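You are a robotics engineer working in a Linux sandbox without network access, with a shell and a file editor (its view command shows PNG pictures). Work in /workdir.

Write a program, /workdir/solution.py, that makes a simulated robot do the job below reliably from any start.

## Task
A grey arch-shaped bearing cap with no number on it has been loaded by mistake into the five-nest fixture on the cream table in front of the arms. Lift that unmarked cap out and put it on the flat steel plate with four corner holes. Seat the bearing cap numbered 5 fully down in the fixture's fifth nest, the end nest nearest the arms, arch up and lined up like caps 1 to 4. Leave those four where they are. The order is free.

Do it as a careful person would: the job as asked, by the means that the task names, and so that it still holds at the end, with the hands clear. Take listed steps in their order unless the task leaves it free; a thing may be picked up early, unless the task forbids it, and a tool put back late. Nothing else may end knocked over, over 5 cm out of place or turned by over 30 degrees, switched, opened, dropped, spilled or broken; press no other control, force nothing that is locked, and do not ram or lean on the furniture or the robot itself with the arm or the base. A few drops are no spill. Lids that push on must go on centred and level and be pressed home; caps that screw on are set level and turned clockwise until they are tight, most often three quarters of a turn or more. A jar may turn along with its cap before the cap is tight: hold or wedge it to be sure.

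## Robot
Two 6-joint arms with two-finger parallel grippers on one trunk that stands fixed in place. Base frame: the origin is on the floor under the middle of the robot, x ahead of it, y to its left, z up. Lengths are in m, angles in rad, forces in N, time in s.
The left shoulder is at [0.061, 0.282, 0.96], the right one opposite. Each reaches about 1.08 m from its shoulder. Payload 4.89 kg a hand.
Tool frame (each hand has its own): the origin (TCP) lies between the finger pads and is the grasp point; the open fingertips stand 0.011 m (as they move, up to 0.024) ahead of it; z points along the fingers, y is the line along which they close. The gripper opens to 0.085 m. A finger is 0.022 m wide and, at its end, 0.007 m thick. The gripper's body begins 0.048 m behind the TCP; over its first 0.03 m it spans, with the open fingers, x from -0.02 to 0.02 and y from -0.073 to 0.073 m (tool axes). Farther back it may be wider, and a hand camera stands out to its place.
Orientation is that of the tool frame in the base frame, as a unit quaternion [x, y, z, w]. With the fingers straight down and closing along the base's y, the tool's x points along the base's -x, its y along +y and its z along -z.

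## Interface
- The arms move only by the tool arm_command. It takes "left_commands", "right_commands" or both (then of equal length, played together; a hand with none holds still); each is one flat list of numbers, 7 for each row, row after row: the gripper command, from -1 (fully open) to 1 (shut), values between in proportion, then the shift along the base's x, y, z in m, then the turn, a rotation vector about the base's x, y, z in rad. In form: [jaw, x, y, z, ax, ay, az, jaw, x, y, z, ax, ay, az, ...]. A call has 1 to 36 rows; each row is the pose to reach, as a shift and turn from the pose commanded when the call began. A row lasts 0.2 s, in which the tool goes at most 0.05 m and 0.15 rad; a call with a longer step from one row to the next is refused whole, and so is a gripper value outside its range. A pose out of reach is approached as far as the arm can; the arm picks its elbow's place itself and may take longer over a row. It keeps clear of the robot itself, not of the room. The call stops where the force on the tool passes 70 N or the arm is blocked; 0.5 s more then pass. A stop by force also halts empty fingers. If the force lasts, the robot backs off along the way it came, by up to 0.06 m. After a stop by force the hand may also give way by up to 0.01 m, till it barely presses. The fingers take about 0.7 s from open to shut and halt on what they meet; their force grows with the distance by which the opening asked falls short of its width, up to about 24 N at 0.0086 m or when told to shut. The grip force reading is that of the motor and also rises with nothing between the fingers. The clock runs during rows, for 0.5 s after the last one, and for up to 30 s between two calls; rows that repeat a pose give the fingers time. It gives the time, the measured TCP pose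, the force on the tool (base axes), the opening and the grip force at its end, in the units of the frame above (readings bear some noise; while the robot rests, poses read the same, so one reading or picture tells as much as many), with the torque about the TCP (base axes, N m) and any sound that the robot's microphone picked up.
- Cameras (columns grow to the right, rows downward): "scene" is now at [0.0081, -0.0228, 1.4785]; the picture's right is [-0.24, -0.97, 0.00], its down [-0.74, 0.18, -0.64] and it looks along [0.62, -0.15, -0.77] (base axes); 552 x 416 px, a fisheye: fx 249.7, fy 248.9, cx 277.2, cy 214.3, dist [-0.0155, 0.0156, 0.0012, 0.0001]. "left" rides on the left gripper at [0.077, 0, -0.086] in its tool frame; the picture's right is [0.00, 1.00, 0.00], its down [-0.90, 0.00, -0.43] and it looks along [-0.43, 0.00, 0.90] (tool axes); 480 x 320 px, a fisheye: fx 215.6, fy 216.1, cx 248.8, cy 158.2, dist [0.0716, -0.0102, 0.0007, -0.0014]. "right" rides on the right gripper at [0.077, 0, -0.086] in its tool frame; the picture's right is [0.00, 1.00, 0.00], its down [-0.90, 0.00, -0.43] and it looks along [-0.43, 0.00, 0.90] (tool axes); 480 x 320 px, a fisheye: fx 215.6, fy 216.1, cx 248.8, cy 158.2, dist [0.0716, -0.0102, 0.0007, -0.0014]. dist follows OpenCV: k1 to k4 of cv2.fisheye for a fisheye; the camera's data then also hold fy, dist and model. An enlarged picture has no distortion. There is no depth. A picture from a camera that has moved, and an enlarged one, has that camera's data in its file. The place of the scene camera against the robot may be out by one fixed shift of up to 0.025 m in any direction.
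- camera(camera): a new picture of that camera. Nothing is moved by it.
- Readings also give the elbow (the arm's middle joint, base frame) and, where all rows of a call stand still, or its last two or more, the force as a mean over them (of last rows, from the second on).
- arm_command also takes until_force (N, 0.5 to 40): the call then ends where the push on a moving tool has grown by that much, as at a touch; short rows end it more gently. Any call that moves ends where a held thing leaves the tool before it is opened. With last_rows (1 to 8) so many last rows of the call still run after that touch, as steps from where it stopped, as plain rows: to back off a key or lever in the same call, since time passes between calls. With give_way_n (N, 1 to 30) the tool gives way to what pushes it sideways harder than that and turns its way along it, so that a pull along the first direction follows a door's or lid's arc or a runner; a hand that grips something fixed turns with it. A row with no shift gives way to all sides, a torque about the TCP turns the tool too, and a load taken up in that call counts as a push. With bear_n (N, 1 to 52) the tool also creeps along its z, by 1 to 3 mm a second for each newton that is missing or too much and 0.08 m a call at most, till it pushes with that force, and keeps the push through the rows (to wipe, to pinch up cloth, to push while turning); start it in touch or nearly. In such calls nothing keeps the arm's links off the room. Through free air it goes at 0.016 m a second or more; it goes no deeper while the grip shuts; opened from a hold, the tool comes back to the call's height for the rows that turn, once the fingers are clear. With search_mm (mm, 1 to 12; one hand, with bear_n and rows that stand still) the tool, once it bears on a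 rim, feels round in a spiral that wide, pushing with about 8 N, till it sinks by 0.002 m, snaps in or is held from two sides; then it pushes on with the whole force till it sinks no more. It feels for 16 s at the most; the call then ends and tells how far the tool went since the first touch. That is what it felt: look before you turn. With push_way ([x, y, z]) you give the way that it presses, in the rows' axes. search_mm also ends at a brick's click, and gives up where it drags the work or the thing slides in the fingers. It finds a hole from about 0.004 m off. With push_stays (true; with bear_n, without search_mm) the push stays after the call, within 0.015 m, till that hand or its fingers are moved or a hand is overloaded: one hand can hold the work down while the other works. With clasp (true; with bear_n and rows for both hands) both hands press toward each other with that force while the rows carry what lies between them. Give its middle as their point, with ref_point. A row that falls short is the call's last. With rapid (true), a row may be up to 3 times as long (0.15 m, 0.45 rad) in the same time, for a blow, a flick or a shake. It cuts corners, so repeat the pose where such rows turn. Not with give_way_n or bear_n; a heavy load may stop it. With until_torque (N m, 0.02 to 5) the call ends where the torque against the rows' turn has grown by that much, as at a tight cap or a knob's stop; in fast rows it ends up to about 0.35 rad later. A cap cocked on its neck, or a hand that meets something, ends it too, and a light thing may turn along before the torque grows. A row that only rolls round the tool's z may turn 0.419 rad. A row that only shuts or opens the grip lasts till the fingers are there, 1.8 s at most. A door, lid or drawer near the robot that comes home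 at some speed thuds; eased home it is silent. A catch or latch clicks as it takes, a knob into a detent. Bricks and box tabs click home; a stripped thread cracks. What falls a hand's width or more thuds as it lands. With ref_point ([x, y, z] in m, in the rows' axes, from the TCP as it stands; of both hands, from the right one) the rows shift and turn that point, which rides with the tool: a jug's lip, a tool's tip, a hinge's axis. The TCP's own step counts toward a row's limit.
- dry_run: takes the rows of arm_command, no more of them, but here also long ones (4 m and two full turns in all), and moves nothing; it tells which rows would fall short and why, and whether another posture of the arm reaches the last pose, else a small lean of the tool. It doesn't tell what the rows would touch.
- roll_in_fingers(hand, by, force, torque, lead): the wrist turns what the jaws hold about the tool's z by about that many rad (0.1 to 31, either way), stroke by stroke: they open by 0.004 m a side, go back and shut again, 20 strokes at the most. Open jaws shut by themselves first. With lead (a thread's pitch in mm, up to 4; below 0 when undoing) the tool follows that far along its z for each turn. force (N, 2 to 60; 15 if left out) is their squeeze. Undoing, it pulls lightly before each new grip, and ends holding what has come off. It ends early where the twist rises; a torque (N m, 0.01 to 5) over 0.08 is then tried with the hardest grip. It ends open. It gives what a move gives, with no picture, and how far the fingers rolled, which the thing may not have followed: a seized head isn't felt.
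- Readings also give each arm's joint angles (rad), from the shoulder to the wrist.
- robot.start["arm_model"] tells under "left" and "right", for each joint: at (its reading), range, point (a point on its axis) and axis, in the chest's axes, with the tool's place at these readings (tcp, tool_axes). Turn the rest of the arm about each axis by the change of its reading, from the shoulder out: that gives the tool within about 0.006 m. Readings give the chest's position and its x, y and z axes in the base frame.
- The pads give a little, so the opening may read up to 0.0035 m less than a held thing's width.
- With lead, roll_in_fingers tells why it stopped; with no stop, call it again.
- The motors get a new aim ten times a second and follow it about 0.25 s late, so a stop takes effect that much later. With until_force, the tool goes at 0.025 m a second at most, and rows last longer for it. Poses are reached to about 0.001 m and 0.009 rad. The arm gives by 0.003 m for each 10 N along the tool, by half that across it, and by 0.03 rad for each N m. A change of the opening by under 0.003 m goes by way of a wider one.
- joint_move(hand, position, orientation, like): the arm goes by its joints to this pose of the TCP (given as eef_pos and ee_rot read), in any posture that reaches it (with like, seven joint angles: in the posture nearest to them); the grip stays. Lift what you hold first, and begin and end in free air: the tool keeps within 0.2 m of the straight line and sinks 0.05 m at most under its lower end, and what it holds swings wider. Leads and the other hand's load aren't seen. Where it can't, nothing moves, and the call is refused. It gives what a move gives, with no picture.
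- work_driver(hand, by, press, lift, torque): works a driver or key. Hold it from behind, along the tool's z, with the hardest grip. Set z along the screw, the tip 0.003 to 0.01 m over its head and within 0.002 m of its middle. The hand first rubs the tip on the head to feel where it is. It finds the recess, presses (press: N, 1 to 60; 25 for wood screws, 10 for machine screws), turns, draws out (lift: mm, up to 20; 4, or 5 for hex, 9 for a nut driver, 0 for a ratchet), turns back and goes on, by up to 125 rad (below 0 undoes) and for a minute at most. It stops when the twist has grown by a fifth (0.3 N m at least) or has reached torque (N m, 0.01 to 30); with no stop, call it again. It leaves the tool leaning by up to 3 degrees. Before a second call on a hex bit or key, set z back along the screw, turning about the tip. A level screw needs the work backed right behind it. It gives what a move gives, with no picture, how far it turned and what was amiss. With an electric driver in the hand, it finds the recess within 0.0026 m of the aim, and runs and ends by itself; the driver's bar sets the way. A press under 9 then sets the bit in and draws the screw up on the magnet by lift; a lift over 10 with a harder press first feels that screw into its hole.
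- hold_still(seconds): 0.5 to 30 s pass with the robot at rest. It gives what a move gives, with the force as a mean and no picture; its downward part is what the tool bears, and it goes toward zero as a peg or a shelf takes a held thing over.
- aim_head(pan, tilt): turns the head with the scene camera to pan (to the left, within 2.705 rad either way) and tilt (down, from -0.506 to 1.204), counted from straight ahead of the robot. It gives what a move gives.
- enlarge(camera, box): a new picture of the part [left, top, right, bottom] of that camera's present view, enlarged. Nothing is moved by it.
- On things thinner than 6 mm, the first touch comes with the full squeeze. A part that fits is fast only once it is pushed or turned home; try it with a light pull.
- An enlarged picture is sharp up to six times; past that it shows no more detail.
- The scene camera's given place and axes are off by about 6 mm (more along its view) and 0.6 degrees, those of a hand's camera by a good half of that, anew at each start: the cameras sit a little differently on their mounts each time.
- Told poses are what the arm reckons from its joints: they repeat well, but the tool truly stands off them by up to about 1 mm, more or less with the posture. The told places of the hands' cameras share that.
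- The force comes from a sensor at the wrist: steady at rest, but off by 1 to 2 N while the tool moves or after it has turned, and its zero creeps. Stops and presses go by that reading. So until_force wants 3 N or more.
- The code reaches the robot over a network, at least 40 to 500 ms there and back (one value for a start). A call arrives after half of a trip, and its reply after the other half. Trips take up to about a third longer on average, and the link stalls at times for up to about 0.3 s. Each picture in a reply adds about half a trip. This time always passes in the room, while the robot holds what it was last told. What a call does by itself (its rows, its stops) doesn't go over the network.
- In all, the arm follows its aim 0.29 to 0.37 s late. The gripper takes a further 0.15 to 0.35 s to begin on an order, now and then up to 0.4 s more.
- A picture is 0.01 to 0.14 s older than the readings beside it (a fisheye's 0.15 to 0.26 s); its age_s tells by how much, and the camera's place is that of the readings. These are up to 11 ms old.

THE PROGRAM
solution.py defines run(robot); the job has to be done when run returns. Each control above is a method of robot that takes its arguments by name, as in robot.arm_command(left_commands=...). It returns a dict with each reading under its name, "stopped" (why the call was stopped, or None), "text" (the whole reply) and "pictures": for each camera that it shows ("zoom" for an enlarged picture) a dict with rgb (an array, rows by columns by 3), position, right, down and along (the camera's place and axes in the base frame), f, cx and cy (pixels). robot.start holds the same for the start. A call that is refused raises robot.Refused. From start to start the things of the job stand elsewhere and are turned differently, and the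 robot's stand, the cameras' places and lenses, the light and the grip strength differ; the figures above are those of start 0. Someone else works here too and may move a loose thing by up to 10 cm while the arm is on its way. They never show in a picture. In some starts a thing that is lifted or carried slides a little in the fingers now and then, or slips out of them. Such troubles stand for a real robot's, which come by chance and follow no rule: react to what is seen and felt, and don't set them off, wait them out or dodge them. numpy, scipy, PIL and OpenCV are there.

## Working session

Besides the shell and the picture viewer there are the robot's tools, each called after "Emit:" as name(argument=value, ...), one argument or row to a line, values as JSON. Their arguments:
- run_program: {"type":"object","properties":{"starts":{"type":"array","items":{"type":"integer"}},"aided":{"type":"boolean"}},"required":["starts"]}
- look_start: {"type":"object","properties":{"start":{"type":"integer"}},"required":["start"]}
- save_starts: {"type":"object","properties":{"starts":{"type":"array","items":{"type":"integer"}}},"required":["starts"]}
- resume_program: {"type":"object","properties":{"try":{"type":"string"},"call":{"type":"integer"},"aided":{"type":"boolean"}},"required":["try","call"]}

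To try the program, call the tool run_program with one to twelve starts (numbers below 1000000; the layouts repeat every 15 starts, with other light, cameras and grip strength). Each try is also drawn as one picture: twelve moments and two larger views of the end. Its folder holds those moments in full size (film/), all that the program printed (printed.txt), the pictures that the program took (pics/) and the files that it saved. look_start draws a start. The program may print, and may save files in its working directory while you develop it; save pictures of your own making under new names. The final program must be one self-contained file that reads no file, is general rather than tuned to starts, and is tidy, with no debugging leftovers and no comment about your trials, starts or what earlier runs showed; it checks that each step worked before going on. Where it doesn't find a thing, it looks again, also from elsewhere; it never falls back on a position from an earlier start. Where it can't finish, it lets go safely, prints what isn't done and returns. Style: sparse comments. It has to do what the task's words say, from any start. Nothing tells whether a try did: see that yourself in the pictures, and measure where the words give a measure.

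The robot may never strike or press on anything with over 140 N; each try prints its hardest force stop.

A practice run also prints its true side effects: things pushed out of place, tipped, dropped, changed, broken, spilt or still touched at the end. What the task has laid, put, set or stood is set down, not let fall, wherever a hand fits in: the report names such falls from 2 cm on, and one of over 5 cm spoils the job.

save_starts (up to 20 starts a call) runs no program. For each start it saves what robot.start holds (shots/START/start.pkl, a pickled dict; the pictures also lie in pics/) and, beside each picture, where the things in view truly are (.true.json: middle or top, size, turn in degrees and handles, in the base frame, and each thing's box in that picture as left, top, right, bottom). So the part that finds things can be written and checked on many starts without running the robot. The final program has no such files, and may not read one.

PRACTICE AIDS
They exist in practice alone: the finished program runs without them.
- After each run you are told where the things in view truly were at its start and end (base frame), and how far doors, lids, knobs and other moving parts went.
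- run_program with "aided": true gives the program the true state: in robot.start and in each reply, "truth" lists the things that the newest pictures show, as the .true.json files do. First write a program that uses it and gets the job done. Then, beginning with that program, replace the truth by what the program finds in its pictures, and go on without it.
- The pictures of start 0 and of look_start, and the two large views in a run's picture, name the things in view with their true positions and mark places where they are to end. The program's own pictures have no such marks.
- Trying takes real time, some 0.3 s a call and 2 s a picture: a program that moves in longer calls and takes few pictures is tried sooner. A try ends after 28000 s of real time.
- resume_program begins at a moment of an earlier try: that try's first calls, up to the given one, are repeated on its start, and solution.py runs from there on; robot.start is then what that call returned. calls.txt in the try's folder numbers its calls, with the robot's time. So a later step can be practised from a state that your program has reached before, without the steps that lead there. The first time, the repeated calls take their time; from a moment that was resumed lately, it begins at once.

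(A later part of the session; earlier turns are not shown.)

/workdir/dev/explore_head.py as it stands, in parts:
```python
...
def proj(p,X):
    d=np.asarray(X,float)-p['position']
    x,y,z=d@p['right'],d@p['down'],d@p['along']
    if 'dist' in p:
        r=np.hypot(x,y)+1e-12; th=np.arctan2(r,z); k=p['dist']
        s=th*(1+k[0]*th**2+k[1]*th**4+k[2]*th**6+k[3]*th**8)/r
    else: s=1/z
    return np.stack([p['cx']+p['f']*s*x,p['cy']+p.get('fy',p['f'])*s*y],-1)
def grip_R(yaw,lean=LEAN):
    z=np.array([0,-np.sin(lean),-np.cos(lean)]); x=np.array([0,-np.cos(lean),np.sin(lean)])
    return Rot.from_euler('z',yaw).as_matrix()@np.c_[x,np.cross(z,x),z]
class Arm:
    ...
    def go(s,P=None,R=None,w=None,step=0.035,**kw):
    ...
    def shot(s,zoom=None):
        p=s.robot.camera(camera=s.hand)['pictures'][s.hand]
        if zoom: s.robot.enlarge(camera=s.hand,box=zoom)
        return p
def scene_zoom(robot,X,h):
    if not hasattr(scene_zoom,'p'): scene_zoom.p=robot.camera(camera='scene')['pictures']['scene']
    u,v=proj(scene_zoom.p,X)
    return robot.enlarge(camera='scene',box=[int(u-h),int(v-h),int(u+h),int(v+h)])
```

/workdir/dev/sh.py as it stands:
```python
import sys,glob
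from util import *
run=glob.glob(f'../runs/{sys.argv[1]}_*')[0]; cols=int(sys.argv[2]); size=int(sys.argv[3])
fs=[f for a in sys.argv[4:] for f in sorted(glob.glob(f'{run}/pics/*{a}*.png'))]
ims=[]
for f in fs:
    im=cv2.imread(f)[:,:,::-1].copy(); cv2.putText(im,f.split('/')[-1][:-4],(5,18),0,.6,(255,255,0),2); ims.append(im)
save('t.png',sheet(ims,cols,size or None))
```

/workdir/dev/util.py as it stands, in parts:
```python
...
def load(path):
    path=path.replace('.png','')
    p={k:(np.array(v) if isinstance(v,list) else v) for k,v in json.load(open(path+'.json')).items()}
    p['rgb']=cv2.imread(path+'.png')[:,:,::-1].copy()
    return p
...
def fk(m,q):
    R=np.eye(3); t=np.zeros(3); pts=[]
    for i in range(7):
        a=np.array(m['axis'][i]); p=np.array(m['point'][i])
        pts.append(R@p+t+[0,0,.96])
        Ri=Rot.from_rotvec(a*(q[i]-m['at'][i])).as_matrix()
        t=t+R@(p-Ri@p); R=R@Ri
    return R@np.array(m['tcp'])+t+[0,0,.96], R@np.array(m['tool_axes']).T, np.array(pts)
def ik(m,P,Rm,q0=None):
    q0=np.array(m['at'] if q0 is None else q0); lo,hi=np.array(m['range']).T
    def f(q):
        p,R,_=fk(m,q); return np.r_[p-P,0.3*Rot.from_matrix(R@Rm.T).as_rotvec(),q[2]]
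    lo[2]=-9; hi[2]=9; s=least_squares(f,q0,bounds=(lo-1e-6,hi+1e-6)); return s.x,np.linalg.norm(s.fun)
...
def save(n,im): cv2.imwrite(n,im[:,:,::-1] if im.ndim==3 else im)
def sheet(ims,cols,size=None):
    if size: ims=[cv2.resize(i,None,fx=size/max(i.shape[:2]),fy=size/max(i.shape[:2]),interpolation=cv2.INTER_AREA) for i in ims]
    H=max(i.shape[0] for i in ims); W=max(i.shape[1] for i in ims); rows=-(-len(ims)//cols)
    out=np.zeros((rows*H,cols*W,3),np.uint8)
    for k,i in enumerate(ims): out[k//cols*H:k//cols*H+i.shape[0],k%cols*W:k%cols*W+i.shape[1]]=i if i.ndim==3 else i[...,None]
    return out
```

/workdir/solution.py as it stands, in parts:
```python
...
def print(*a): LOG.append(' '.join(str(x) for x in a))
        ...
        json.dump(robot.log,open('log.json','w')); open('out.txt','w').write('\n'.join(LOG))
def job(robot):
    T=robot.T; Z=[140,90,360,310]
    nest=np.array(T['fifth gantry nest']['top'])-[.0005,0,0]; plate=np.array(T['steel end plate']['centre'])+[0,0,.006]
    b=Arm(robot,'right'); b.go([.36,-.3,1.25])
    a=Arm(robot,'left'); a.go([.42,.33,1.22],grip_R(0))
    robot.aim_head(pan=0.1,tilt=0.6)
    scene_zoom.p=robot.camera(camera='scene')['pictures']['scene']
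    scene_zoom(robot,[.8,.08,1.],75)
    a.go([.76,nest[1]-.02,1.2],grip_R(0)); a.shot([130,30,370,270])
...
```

View /workdir/runs/005_start5/film.png

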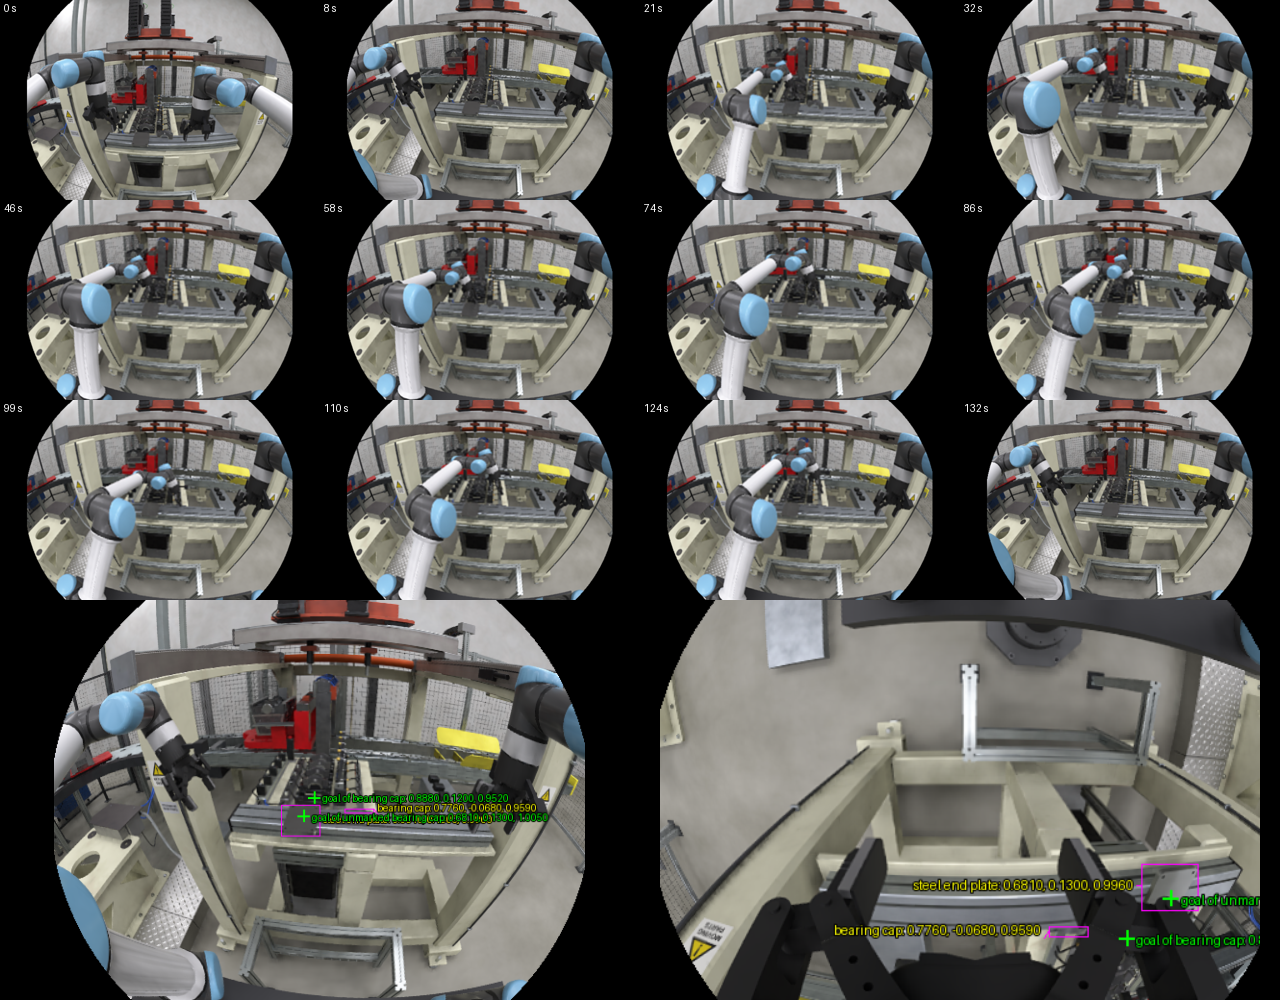

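```bash
cd /workdir/dev; sed -i "s|glob.glob(f'../runs/{sys.argv\[1\]}_\*')\[0\]|'../runs/'+sys.argv[1].replace('/','_start')|" sh.py; ls ../runs/005_start{4,5,7}/pics | grep -v json | tr '\n' ' '; python3 - <<'EOF'
import json
for s in (4,5,7):
    L=json.load(open(f'../runs/005_start{s}/log.json'))
    print(s,[(l['n'],l['call'][:3],l.get('left_width')) for l in L if l['call']!='arm_command' or l['left_width']<.01])
EOF
```

```text
../runs/005_start4/pics: 000_left.png 000_right.png 000_scene.png 005_scene.png 006_zoom.png 008_left.png 009_zoom.png 013_left.png 014_zoom.png 019_zoom.png 022_left.png 023_zoom.png 029_left.png 030_zoom.png 033_left.png 034_zoom.png 038_left.png 039_zoom.png 044_zoom.png 048_left.png 049_zoom.png 051_left.png 052_zoom.png 054_left.png 055_zoom.png 060_zoom.png 067_left.png 068_zoom.png 074_left.png 075_zoom.png 079_zoom.png  ../runs/005_start5/pics: 000_left.png 000_right.png 000_scene.png 005_scene.png 006_zoom.png 008_left.png 009_zoom.png 013_left.png 014_zoom.png 019_zoom.png 022_left.png 023_zoom.png 026_left.png 027_zoom.png 029_left.png 030_zoom.png 035_zoom.png 036_left.png 037_zoom.png 040_left.png 041_zoom.png 044_left.png 045_zoom.png 050_zoom.png 051_left.png 052_zoom.png 055_left.png 056_zoom.png 060_left.png 061_zoom.png 065_left.png 066_zoom.png 071_zoom.png 075_left.png 076_zoom.png 078_left.png 079_zoom.png 082_left.png 083_zoom.png 088_zoom.png 089_left.png 091_zoom.png 093_left.png 094_zoom.png 096_left.png 098_zoom.png 103_zoom.png 104_left.png 105_zoom.png 108_left.png 109_zoom.png 113_zoom.png  ../runs/005_start7/pics: 000_left.png 000_right.png 000_scene.png 005_scene.png 006_zoom.png 008_left.png 009_zoom.png 013_left.png 014_zoom.png 019_zoom.png 020_left.png 021_zoom.png 023_left.png 024_zoom.png 028_left.png 029_zoom.png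 034_zoom.png 036_left.png 037_zoom.png 043_left.png 044_zoom.png 048_left.png 049_zoom.png 052_left.png 053_zoom.png 058_zoom.png 062_left.png 063_zoom.png 065_left.png 066_zoom.png 068_left.png 069_zoom.png 4 [(3, 'aim', 0.0851), (4, 'cam', None), (5, 'enl', None), (7, 'cam', None), (8, 'enl', None), (11, 'cam', None), (12, 'enl', None), (16, 'enl', None), (18, 'cam', None), (19, 'enl', None), (24, 'cam', None), (25, 'enl', None), (28, 'cam', None), (29, 'enl', None), (32, 'cam', None), (33, 'enl', None), (37, 'enl', None), (38, 'arm', 0.0), (39, 'arm', 0.0), (40, 'cam', None), (41, 'enl', None), (43, 'cam', None), (44, 'enl', None), (46, 'cam', None), (47, 'enl', None), (51, 'enl', None), (56, 'cam', None), (57, 'enl', None), (62, 'cam', None), (63, 'enl', None), (66, 'enl', None)]
5 [(3, 'aim', 0.0851), (4, 'cam', None), (5, 'enl', None), (7, 'cam', None), (8, 'enl', None), (11, 'cam', None), (12, 'enl', None), (16, 'enl', None), (17, 'arm', 0.0), (18, 'cam', None), (19, 'enl', None), (21, 'cam', None), (22, 'enl', None), (24, 'cam', None), (25, 'enl', None), (27, 'arm', 0.0), (28, 'arm', 0.0), (29, 'enl', None), (30, 'cam', None), (31, 'enl', None), (33, 'cam', None), (34, 'enl', None), (36, 'cam', None), (37, 'enl', None), (39, 'arm', 0.0), (40, 'arm', 0.0), (41, 'enl', None), (42, 'cam', None), (43, 'enl', None), (45, 'cam', None), (46, 'enl', None), (49, 'cam', None), (50, 'enl', None), (53, 'cam', None), (54, 'enl', None), (58, 'enl', None), (59, 'arm', 0.0007), (60, 'arm', 0.0), (61, 'cam', None), (62, 'enl', None), (64, 'cam', None), (65, 'enl', None), (67, 'cam', None), (68, 'enl', None), (70, 'arm', 0.0), (71, 'arm', 0.0), (72, 'enl', None), (73, 'cam', None), (74, 'enl', None), (76, 'cam', None), (77, 'enl', None), (79, 'cam', None), (80, 'enl', None), (82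, 'arm', 0.0), (83, 'arm', 0.0), (84, 'enl', None), (85, 'cam', None), (86, 'enl', None), (88, 'cam', None), (89, 'enl', None), (92, 'enl', None)]
7 [(3, 'aim', 0.0853), (4, 'cam', None), (5, 'enl', None), (7, 'cam', None), (8, 'enl', None), (11, 'cam', None), (12, 'enl', None), (15, 'arm', 0.0), (16, 'enl', None), (17, 'cam', None), (18, 'enl', None), (20, 'cam', None), (21, 'enl', None), (24, 'cam', None), (25, 'enl', None), (29, 'enl', None), (31, 'cam', None), (32, 'enl', None), (37, 'cam', None), (38, 'enl', None), (41, 'cam', None), (42, 'enl', None), (45, 'cam', None), (46, 'enl', None), (50, 'enl', None), (52, 'arm', 0.0), (53, 'cam', None), (54, 'enl', None), (56, 'cam', None), (57, 'enl', None), (59, 'cam', None), (60, 'enl', None)]
```

```bash
cd /workdir/dev; cat > sh.py <<'EOF'
import sys,glob
from util import *
cols=int(sys.argv[1]); size=int(sys.argv[2]); ims=[]
for a in sys.argv[3:]:
    if '/' in a: run='../runs/'+a.replace('/','_start'); tag=a; continue
    for f in sorted(glob.glob(f'{run}/pics/{a}*.png'))+sorted(glob.glob(f'{run}/{a}*.png')):
        im=cv2.imread(f)[:,:,::-1].copy(); cv2.putText(im,tag+' '+f.split('/')[-1][:-4],(5,18),0,.6,(255,255,0),2); ims.append(im)
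save('t.png',sheet(ims,cols,size or None))
EOF
python3 sh.py 3 480 005/4 054 055 005/5 030 083 005/7 068 009
```

```text
(no output)
```

View /workdir/dev/t.png

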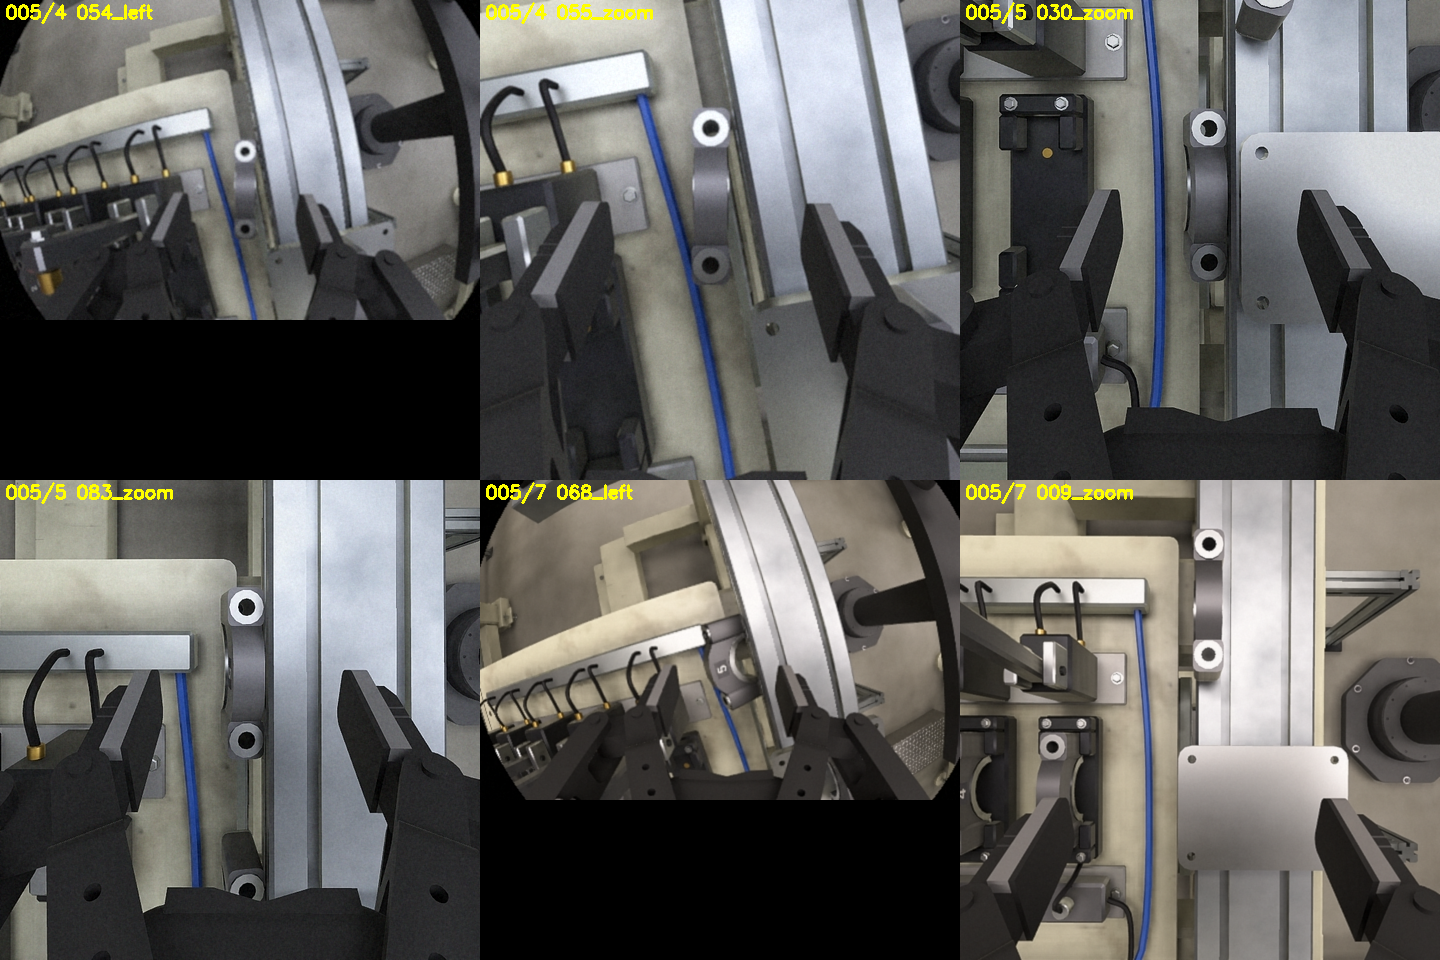

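```bash
cd /workdir; cp solution.py dev/aided1.py; python3 - <<'EOF'
s=open('dev/aided1.py').read()
open('dev/explore_head.py','w').write(s[:s.index('def job(robot)')]+'''
def view_pose(target,along,dist,down):
    al=np.array(along,float); al/=np.linalg.norm(al); dn=np.array(down,float); dn-=al*(dn@al); dn/=np.linalg.norm(dn)
    C=np.c_[np.cross(dn,al),dn,al]; M=np.array([[0,1,0],[-.9026,0,-.4305],[-.4305,0,.9026]]).T
    R=C@M.T
    return np.array(target)-al*dist-R@[.077,0,-.086],R
''')
EOF
cat dev/explore_head.py > solution.py; cat >> solution.py <<'EOF'
def job(robot):
    a=Arm(robot,'left'); b=Arm(robot,'right')
    def z(arm,X,h):
        robot.hold_still(seconds=.5)
        p=arm.shot(); u,v=proj(p,X); robot.enlarge(camera=arm.hand,box=[int(u-h),int(v-h),int(u+h),int(v+h)])
    b.go([.4,-.3,1.25]); a.go([.5,.2,1.2],grip_R(0,0))
    b.go(R=grip_R(np.pi,0.3))
    b.go(*view_pose([.5,.2,1.25],[0,1,-.5],.3,[0,0,1]) if False else ([.5,-.05,1.2],grip_R(np.pi,0.3)))
    robot.aim_head(pan=0.4,tilt=0.5)
    scene_zoom.p=robot.camera(camera='scene')['pictures']['scene']
    a.go([.5,.2,1.4],grip_R(0,0),w=.04); scene_zoom(robot,[.5,.2,1.49],70)
    a.go([.5,.2,1.4],grip_R(np.pi/2,0),w=.04); scene_zoom(robot,[.5,.2,1.45],45)
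    a.go([.5,.2,1.25],grip_R(0,0),w=.085)
    b.go([.36,-.3,1.25])
    c=np.array([.75,.01,1.019]); n=np.array([.8875,.17,.952])
    a.go([.72,.1,1.2],grip_R(0))
    a.go(*view_pose(c,[0,0,-1],.22,[0,1,0])); z(a,c,70); robot.enlarge(camera='left',box=[130,140,390,320])
    a.go(*view_pose([.8,.17,.95],[0,0,-1],.32,[0,1,0])); z(a,[.8,.14,.95],90)
    a.go(*view_pose([.8,.3,.95],[0,0,-1],.32,[0,1,0])); z(a,[.8,.3,.95],90)
    a.go([.62,.17,1.22],grip_R(0)); a.go([.62,.17,1.22],grip_R(np.pi/2,.5))
    a.go(*view_pose(n,[.6,0,-1],.3,[-1,0,0])); z(a,n,60); z(a,n,150)
    a.go(*view_pose(n+[0,0,.05],[1,0,-.5],.35,[0,0,-1])); z(a,n+[0,0,.08],110)
    a.go([.55,.1,1.1])
    a.go(*view_pose(c,[1,0,-.25],.27,[0,0,-1]),until_force=8); z(a,c,50)
EOF
```

```text
(no output)
```

Emit:
run_program(
  starts=[6],
  aided=true,
)

```text
start 6: the program crashed; ended at 59 s after 32 calls; force stops 0; side effects: none; picture: runs/006_start6/film.png
truly, at the start (base frame, m): unmarked bearing cap middle [0.887, 0.17, 0.981], turned 180.0 degrees; steel end plate middle [0.7, 0.18, 0.996], turned 180.0 degrees; bearing cap middle [0.75, 0.01, 1.019], turned 180.0 degrees; fifth gantry nest top [0.888, 0.17, 0.952], turned 180.0 degrees
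truly, at the end (base frame, m): unmarked bearing cap middle [0.887, 0.17, 0.981], turned 180.0 degrees; steel end plate middle [0.7, 0.18, 0.996], turned 180.0 degrees; bearing cap middle [0.75, 0.01, 1.019], turned 180.0 degrees; fifth gantry nest top [0.888, 0.17, 0.952], turned 180.0 degrees; fifth air clamp middle [0.888, 0.06, 1.086], turned to 95.0 degrees (shut 0.0, open 95.0); fourth air clamp middle [0.981, 0.06, 1.086], turned to 95.0 degrees (shut 0.0, open 95.0); bearing cap middle [0.981, 0.17, 0.981], turned 180.0 degrees
truly, parts that move: fifth air clamp turns from 0 (shut) to 95 (open) degrees: 95 at the start, 95 to 95 on the way, 95 at the end; fourth air clamp turns from 0 (shut) to 95 (open) degrees: 95 at the start, 95 to 95 on the way, 95 at the end; third air clamp turns from 0 (shut) to 95 (open) degrees: 95 at the start, 95 to 95 on the way, 95 at the end; second air clamp turns from 0 (shut) to 95 (open) degrees: 95 at the start, 95 to 95 on the way, 95 at the end
Traceback (most recent call last):
  File "solution.py", line 59, in run
    try: job(robot)
         ~~~^^^^^^^
  File "solution.py", line 88, in job
    a.go(*view_pose(n,[.6,0,-1],.3,[-1,0,0])); z(a,n,60); z(a,n,150)
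                                               ~^^^^^^^^
  File "solution.py", line 72, in z
    p=arm.shot(); u,v=proj(p,X); robot.enlarge(camera=arm.hand,box=[int(u-h),int(v-h),int(u+h),int(v+h)])
                                 ~~~~~~~~~~~~~^^^^^^^^^^^^^^^^^^^^^^^^^^^^^^^^^^^^^^^^^^^^^^^^^^^^^^^^^^^
  File "solution.py", line 53, in f
    r=getattr(s.robot,name)(**kw); s.n+=1; s.note(r)
Refused: -5 is not a number from 0 to 320
```

```bash
cd /workdir/dev; grep -v "None \[\] \[\]" ../runs/006_start6/out.txt | cut -c1-300; python3 sh.py 3 0 006/6 '*zoom'
```

```text
22.4 to [0.5 0.2 1.4] at [0.5001 0.2022 1.4002] F [-2.1, 0.5, 2.4] T [-0.04, -0.33, 0.0] w 0.04 0.0 None [] ['left hand out of reach, approached as far as the arm can: row 13 (row 13: joint 6 at its end (1 is at the shoulder); short by 0.002 m and 0.14 rad)']
45.4 to [0.8    0.3325 1.1592] at [0.7999 0.2937 1.1598] F [-2.3, 0.2, 2.4] T [0.14, -0.31, 0.11] w 0.0852 0.1 stopped in row 4 (left hand): the arm was blocked (forearm on something outside); the commanded pose is now the measured one [] ['the left forearm leant on something, up to 46 N', 'stops so
51.1 to [0.62 0.17 1.22] at [0.62   0.1713 1.2195] F [-2.3, 0.2, 2.7] T [0.17, -0.32, 0.15] w 0.0852 0.0 None [] ['the left forearm leant on something, up to 8 N', 'stops so far: 1']
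55.0 to [0.62 0.17 1.22] at [0.6203 0.1714 1.2199] F [-2.2, 0.3, 3.0] T [0.04, -0.14, 0.05] w 0.0852 0.1 None [] ['left hand out of reach, approached as far as the arm can: row 13 (row 13: joint 6 at its end (1 is at the shoulder); short by 0.002 m and 0.157 rad)', 'stops so far: 1']
56.4 to [0.7623 0.17   1.0976] at [0.6285 0.1729 1.213 ] F [-2.5, 0.7, 2.8] T [-0.03, -0.17, 0.02] w 0.0852 0.0 None [] ['left hand out of reach, approached as far as the arm can: row 1 (row 1: joint 6 at its end (1 is at the shoulder); short by 0.021 m and 0.07 rad)', 'stops so far: 1']
```

View /workdir/dev/t.png

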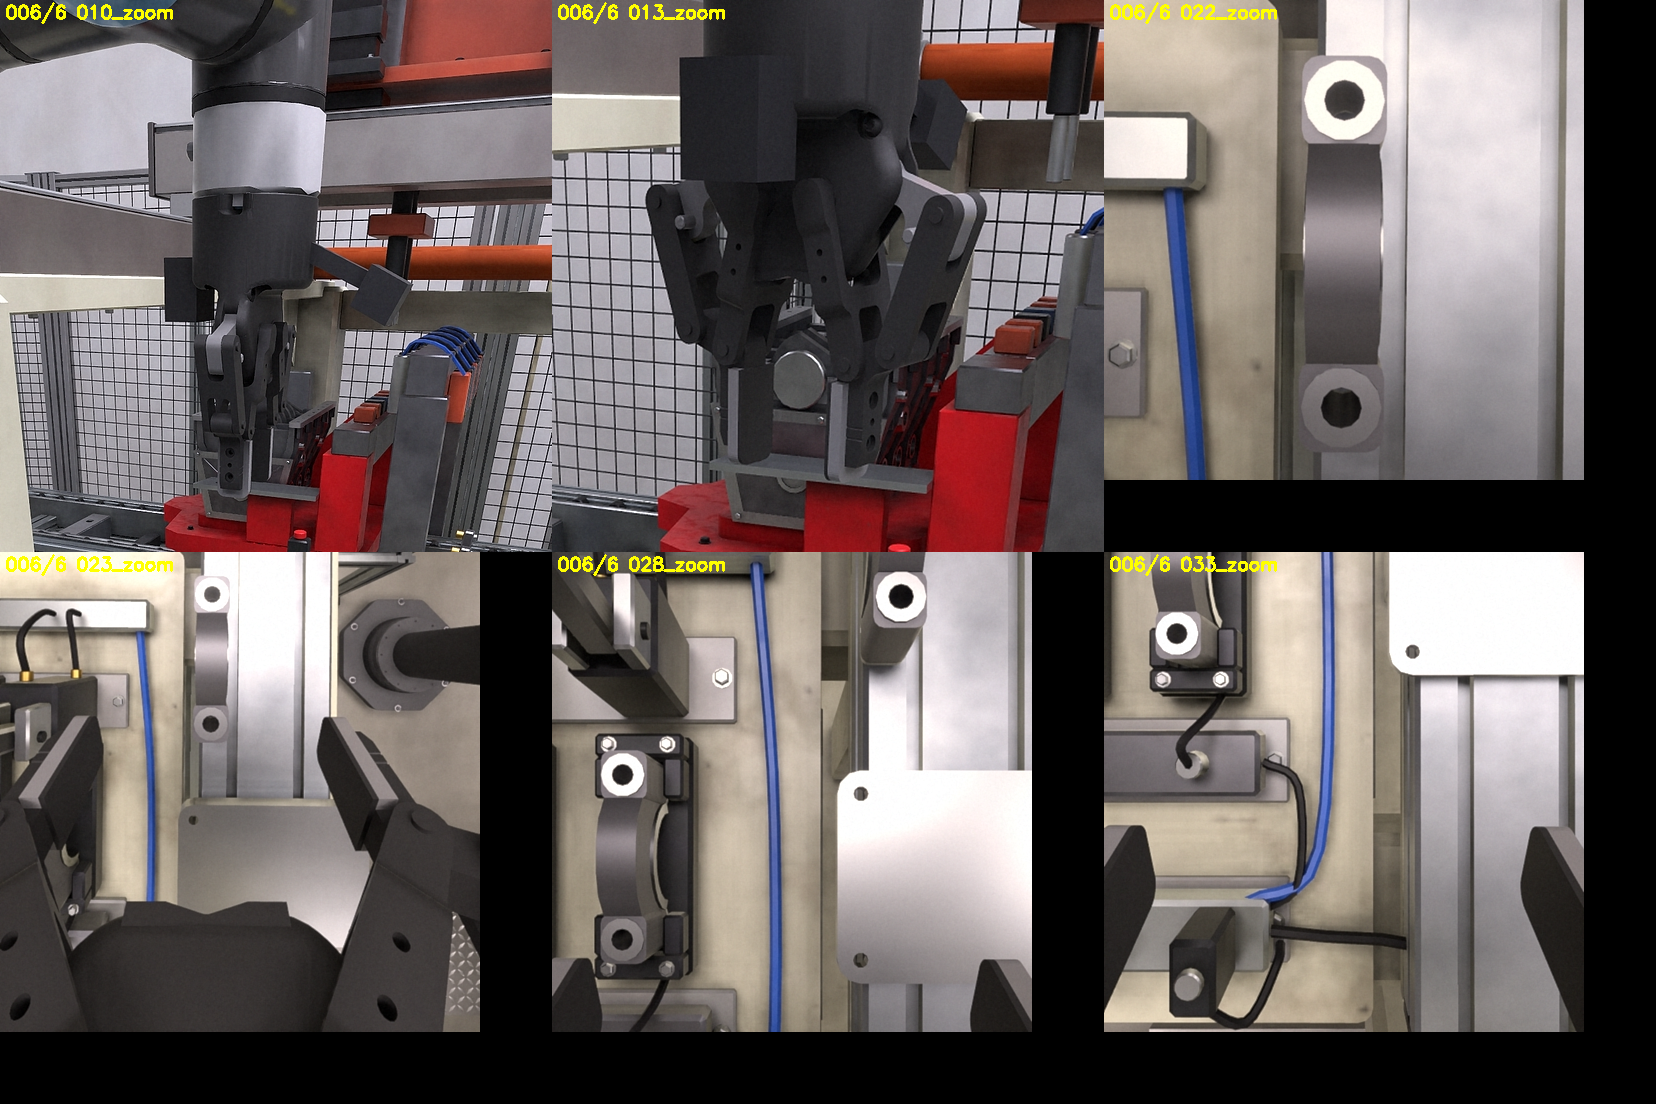

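```bash
cd /workdir/dev; cat > a.py <<'EOF'
from util import *
np.set_printoptions(precision=3,suppress=True)
d=pickle.load(open('../shots/6/start.pkl','rb')); m=d['arm_model']['left']
L=json.load(open('../runs/006_start6/log.json'))
for l in L:
    if l['stopped']: print(l['left_joint angles'],l['left_elbow']); print(fk(m,l['left_joint angles'])[2])
for P in ([.8875,.17,1.0],[.7,.18,1.06],[.7,.28,1.06],[.76,.15,1.2],[.45,.33,1.22]):
    q,e=ik(m,P,grip_R(0,np.radians(25.5))); print(P,fk(m,q)[2][3:5].ravel())
EOF
python3 a.py; cd ..; cat dev/explore_head.py > solution.py; cat >> solution.py <<'EOF'
def job(robot):
    a=Arm(robot,'left'); b=Arm(robot,'right')
    def z(arm,X,h):
        robot.hold_still(seconds=.5)
        p=arm.shot(); u,v=proj(p,X); u=np.clip(u,h,480-h); v=np.clip(v,h,320-h); robot.enlarge(camera=arm.hand,box=[int(u-h),int(v-h),int(u+h),int(v+h)])
    b.go([.36,-.3,1.25]); a.go([.5,.1,1.2],grip_R(0,0))
    robot.aim_head(pan=0.6,tilt=0.4)
    scene_zoom.p=robot.camera(camera='scene')['pictures']['scene']
    scene_zoom(robot,[.65,.58,1.25],90)
    c=np.array([.75,.01,1.019]); n=np.array([.8875,.17,.952])
    a.go([.7,.1,1.2],grip_R(0,0)); a.go([.7,.15,1.2],grip_R(0,-.6)); a.shot(); a.go([.5,.15,1.2]); a.shot(); a.go([.55,.1,1.2],grip_R(0))
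    a.go(*view_pose(n,[.6,0,-1],.3,[0,1,0])); z(a,n,60); z(a,n,150)
    a.go(*view_pose(n+[0,0,.05],[1,0,-.55],.35,[0,1,0])); z(a,n+[0,-.05,.08],110)
    a.go([.55,.1,1.1])
    a.go(*view_pose(c,[1,0,-.05],.3,[0,1,0]),until_force=8); z(a,c,45)
    a.go(w=.04); robot.aim_head(pan=0.1,tilt=0.7)
    b.go([.45,-.25,1.2],grip_R(np.pi,0)); 
    a.go([.55,.04,1.15]); a.go(*view_pose(c,[1,0,-1],.25,[0,1,0])); z(a,c,60)
    a.go([.55,.1,1.25],grip_R(0)); a.go([.55,.1,1.35],grip_R(-np.pi/2,0)); robot.aim_head(pan=0.15,tilt=0.25); scene_zoom.p=robot.camera(camera='scene')['pictures']['scene']; scene_zoom(robot,[.55,.1,1.4],45)
EOF
```

```text
[-0.154, 0.609, 0.0, 0.764, 1.304, 1.129, 1.396] [0.301, 0.45, 1.3089]
[[0.06  0.42  0.96 ]
 [0.081 0.284 0.96 ]
 [0.081 0.284 0.96 ]
 [0.301 0.45  1.309]
 [0.681 0.509 1.386]
 [0.701 0.384 1.386]
 [0.8   0.356 1.289]]
[0.8875, 0.17, 1.0] [0.397 0.408 1.218 0.789 0.403 1.218]
[0.7, 0.18, 1.06] [0.216 0.413 1.355 0.6   0.411 1.278]
[0.7, 0.28, 1.06] [0.202 0.435 1.36  0.582 0.494 1.286]
[0.76, 0.15, 1.2] [0.286 0.403 1.319 0.666 0.386 1.416]
[0.45, 0.33, 1.22] [-0.043  0.37   1.369  0.311  0.515  1.456]
```

Emit:
run_program(
  starts=[6],
  aided=true,
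)

```text
start 6: the program ran to its end; ended at 72 s after 40 calls; force stops 0; side effects: none; picture: runs/007_start6/film.png
truly, at the start (base frame, m): unmarked bearing cap middle [0.887, 0.17, 0.981], turned 180.0 degrees; steel end plate middle [0.7, 0.18, 0.996], turned 180.0 degrees; bearing cap middle [0.75, 0.01, 1.019], turned 180.0 degrees; fifth gantry nest top [0.888, 0.17, 0.952], turned 180.0 degrees
truly, at the end (base frame, m): unmarked bearing cap middle [0.887, 0.17, 0.981], turned 180.0 degrees; steel end plate middle [0.7, 0.18, 0.996], turned 180.0 degrees; bearing cap middle [0.75, 0.01, 1.019], turned 180.0 degrees; fifth gantry nest top [0.888, 0.17, 0.952], turned 180.0 degrees; fifth air clamp middle [0.888, 0.06, 1.086], turned to 95.0 degrees (shut 0.0, open 95.0)
truly, parts that move: fifth air clamp turns from 0 (shut) to 95 (open) degrees: 95 at the start, 95 to 95 on the way, 95 at the end; fourth air clamp turns from 0 (shut) to 95 (open) degrees: 95 at the start, 95 to 95 on the way, 95 at the end; third air clamp turns from 0 (shut) to 95 (open) degrees: 95 at the start, 95 to 95 on the way, 95 at the end; second air clamp turns from 0 (shut) to 95 (open) degrees: 95 at the start, 95 to 95 on the way, 95 at the end
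```

```bash
cd /workdir/dev; grep -v "None \[\] \[\]" ../runs/007_start6/out.txt | cut -c1-300; python3 sh.py 3 0 007/6 '*zoom' 008_left 009_left 010_left 011_left; ls ../runs/007_start6/pics/ | grep png | tr '\n' ' '
```

```text
000_left.png 000_right.png 000_scene.png 005_scene.png 006_zoom.png 010_left.png 012_left.png 017_left.png 018_zoom.png 021_left.png 022_zoom.png 026_left.png 027_zoom.png 033_left.png 034_zoom.png 043_left.png 044_zoom.png 050_scene.png 051_zoom.png 
```

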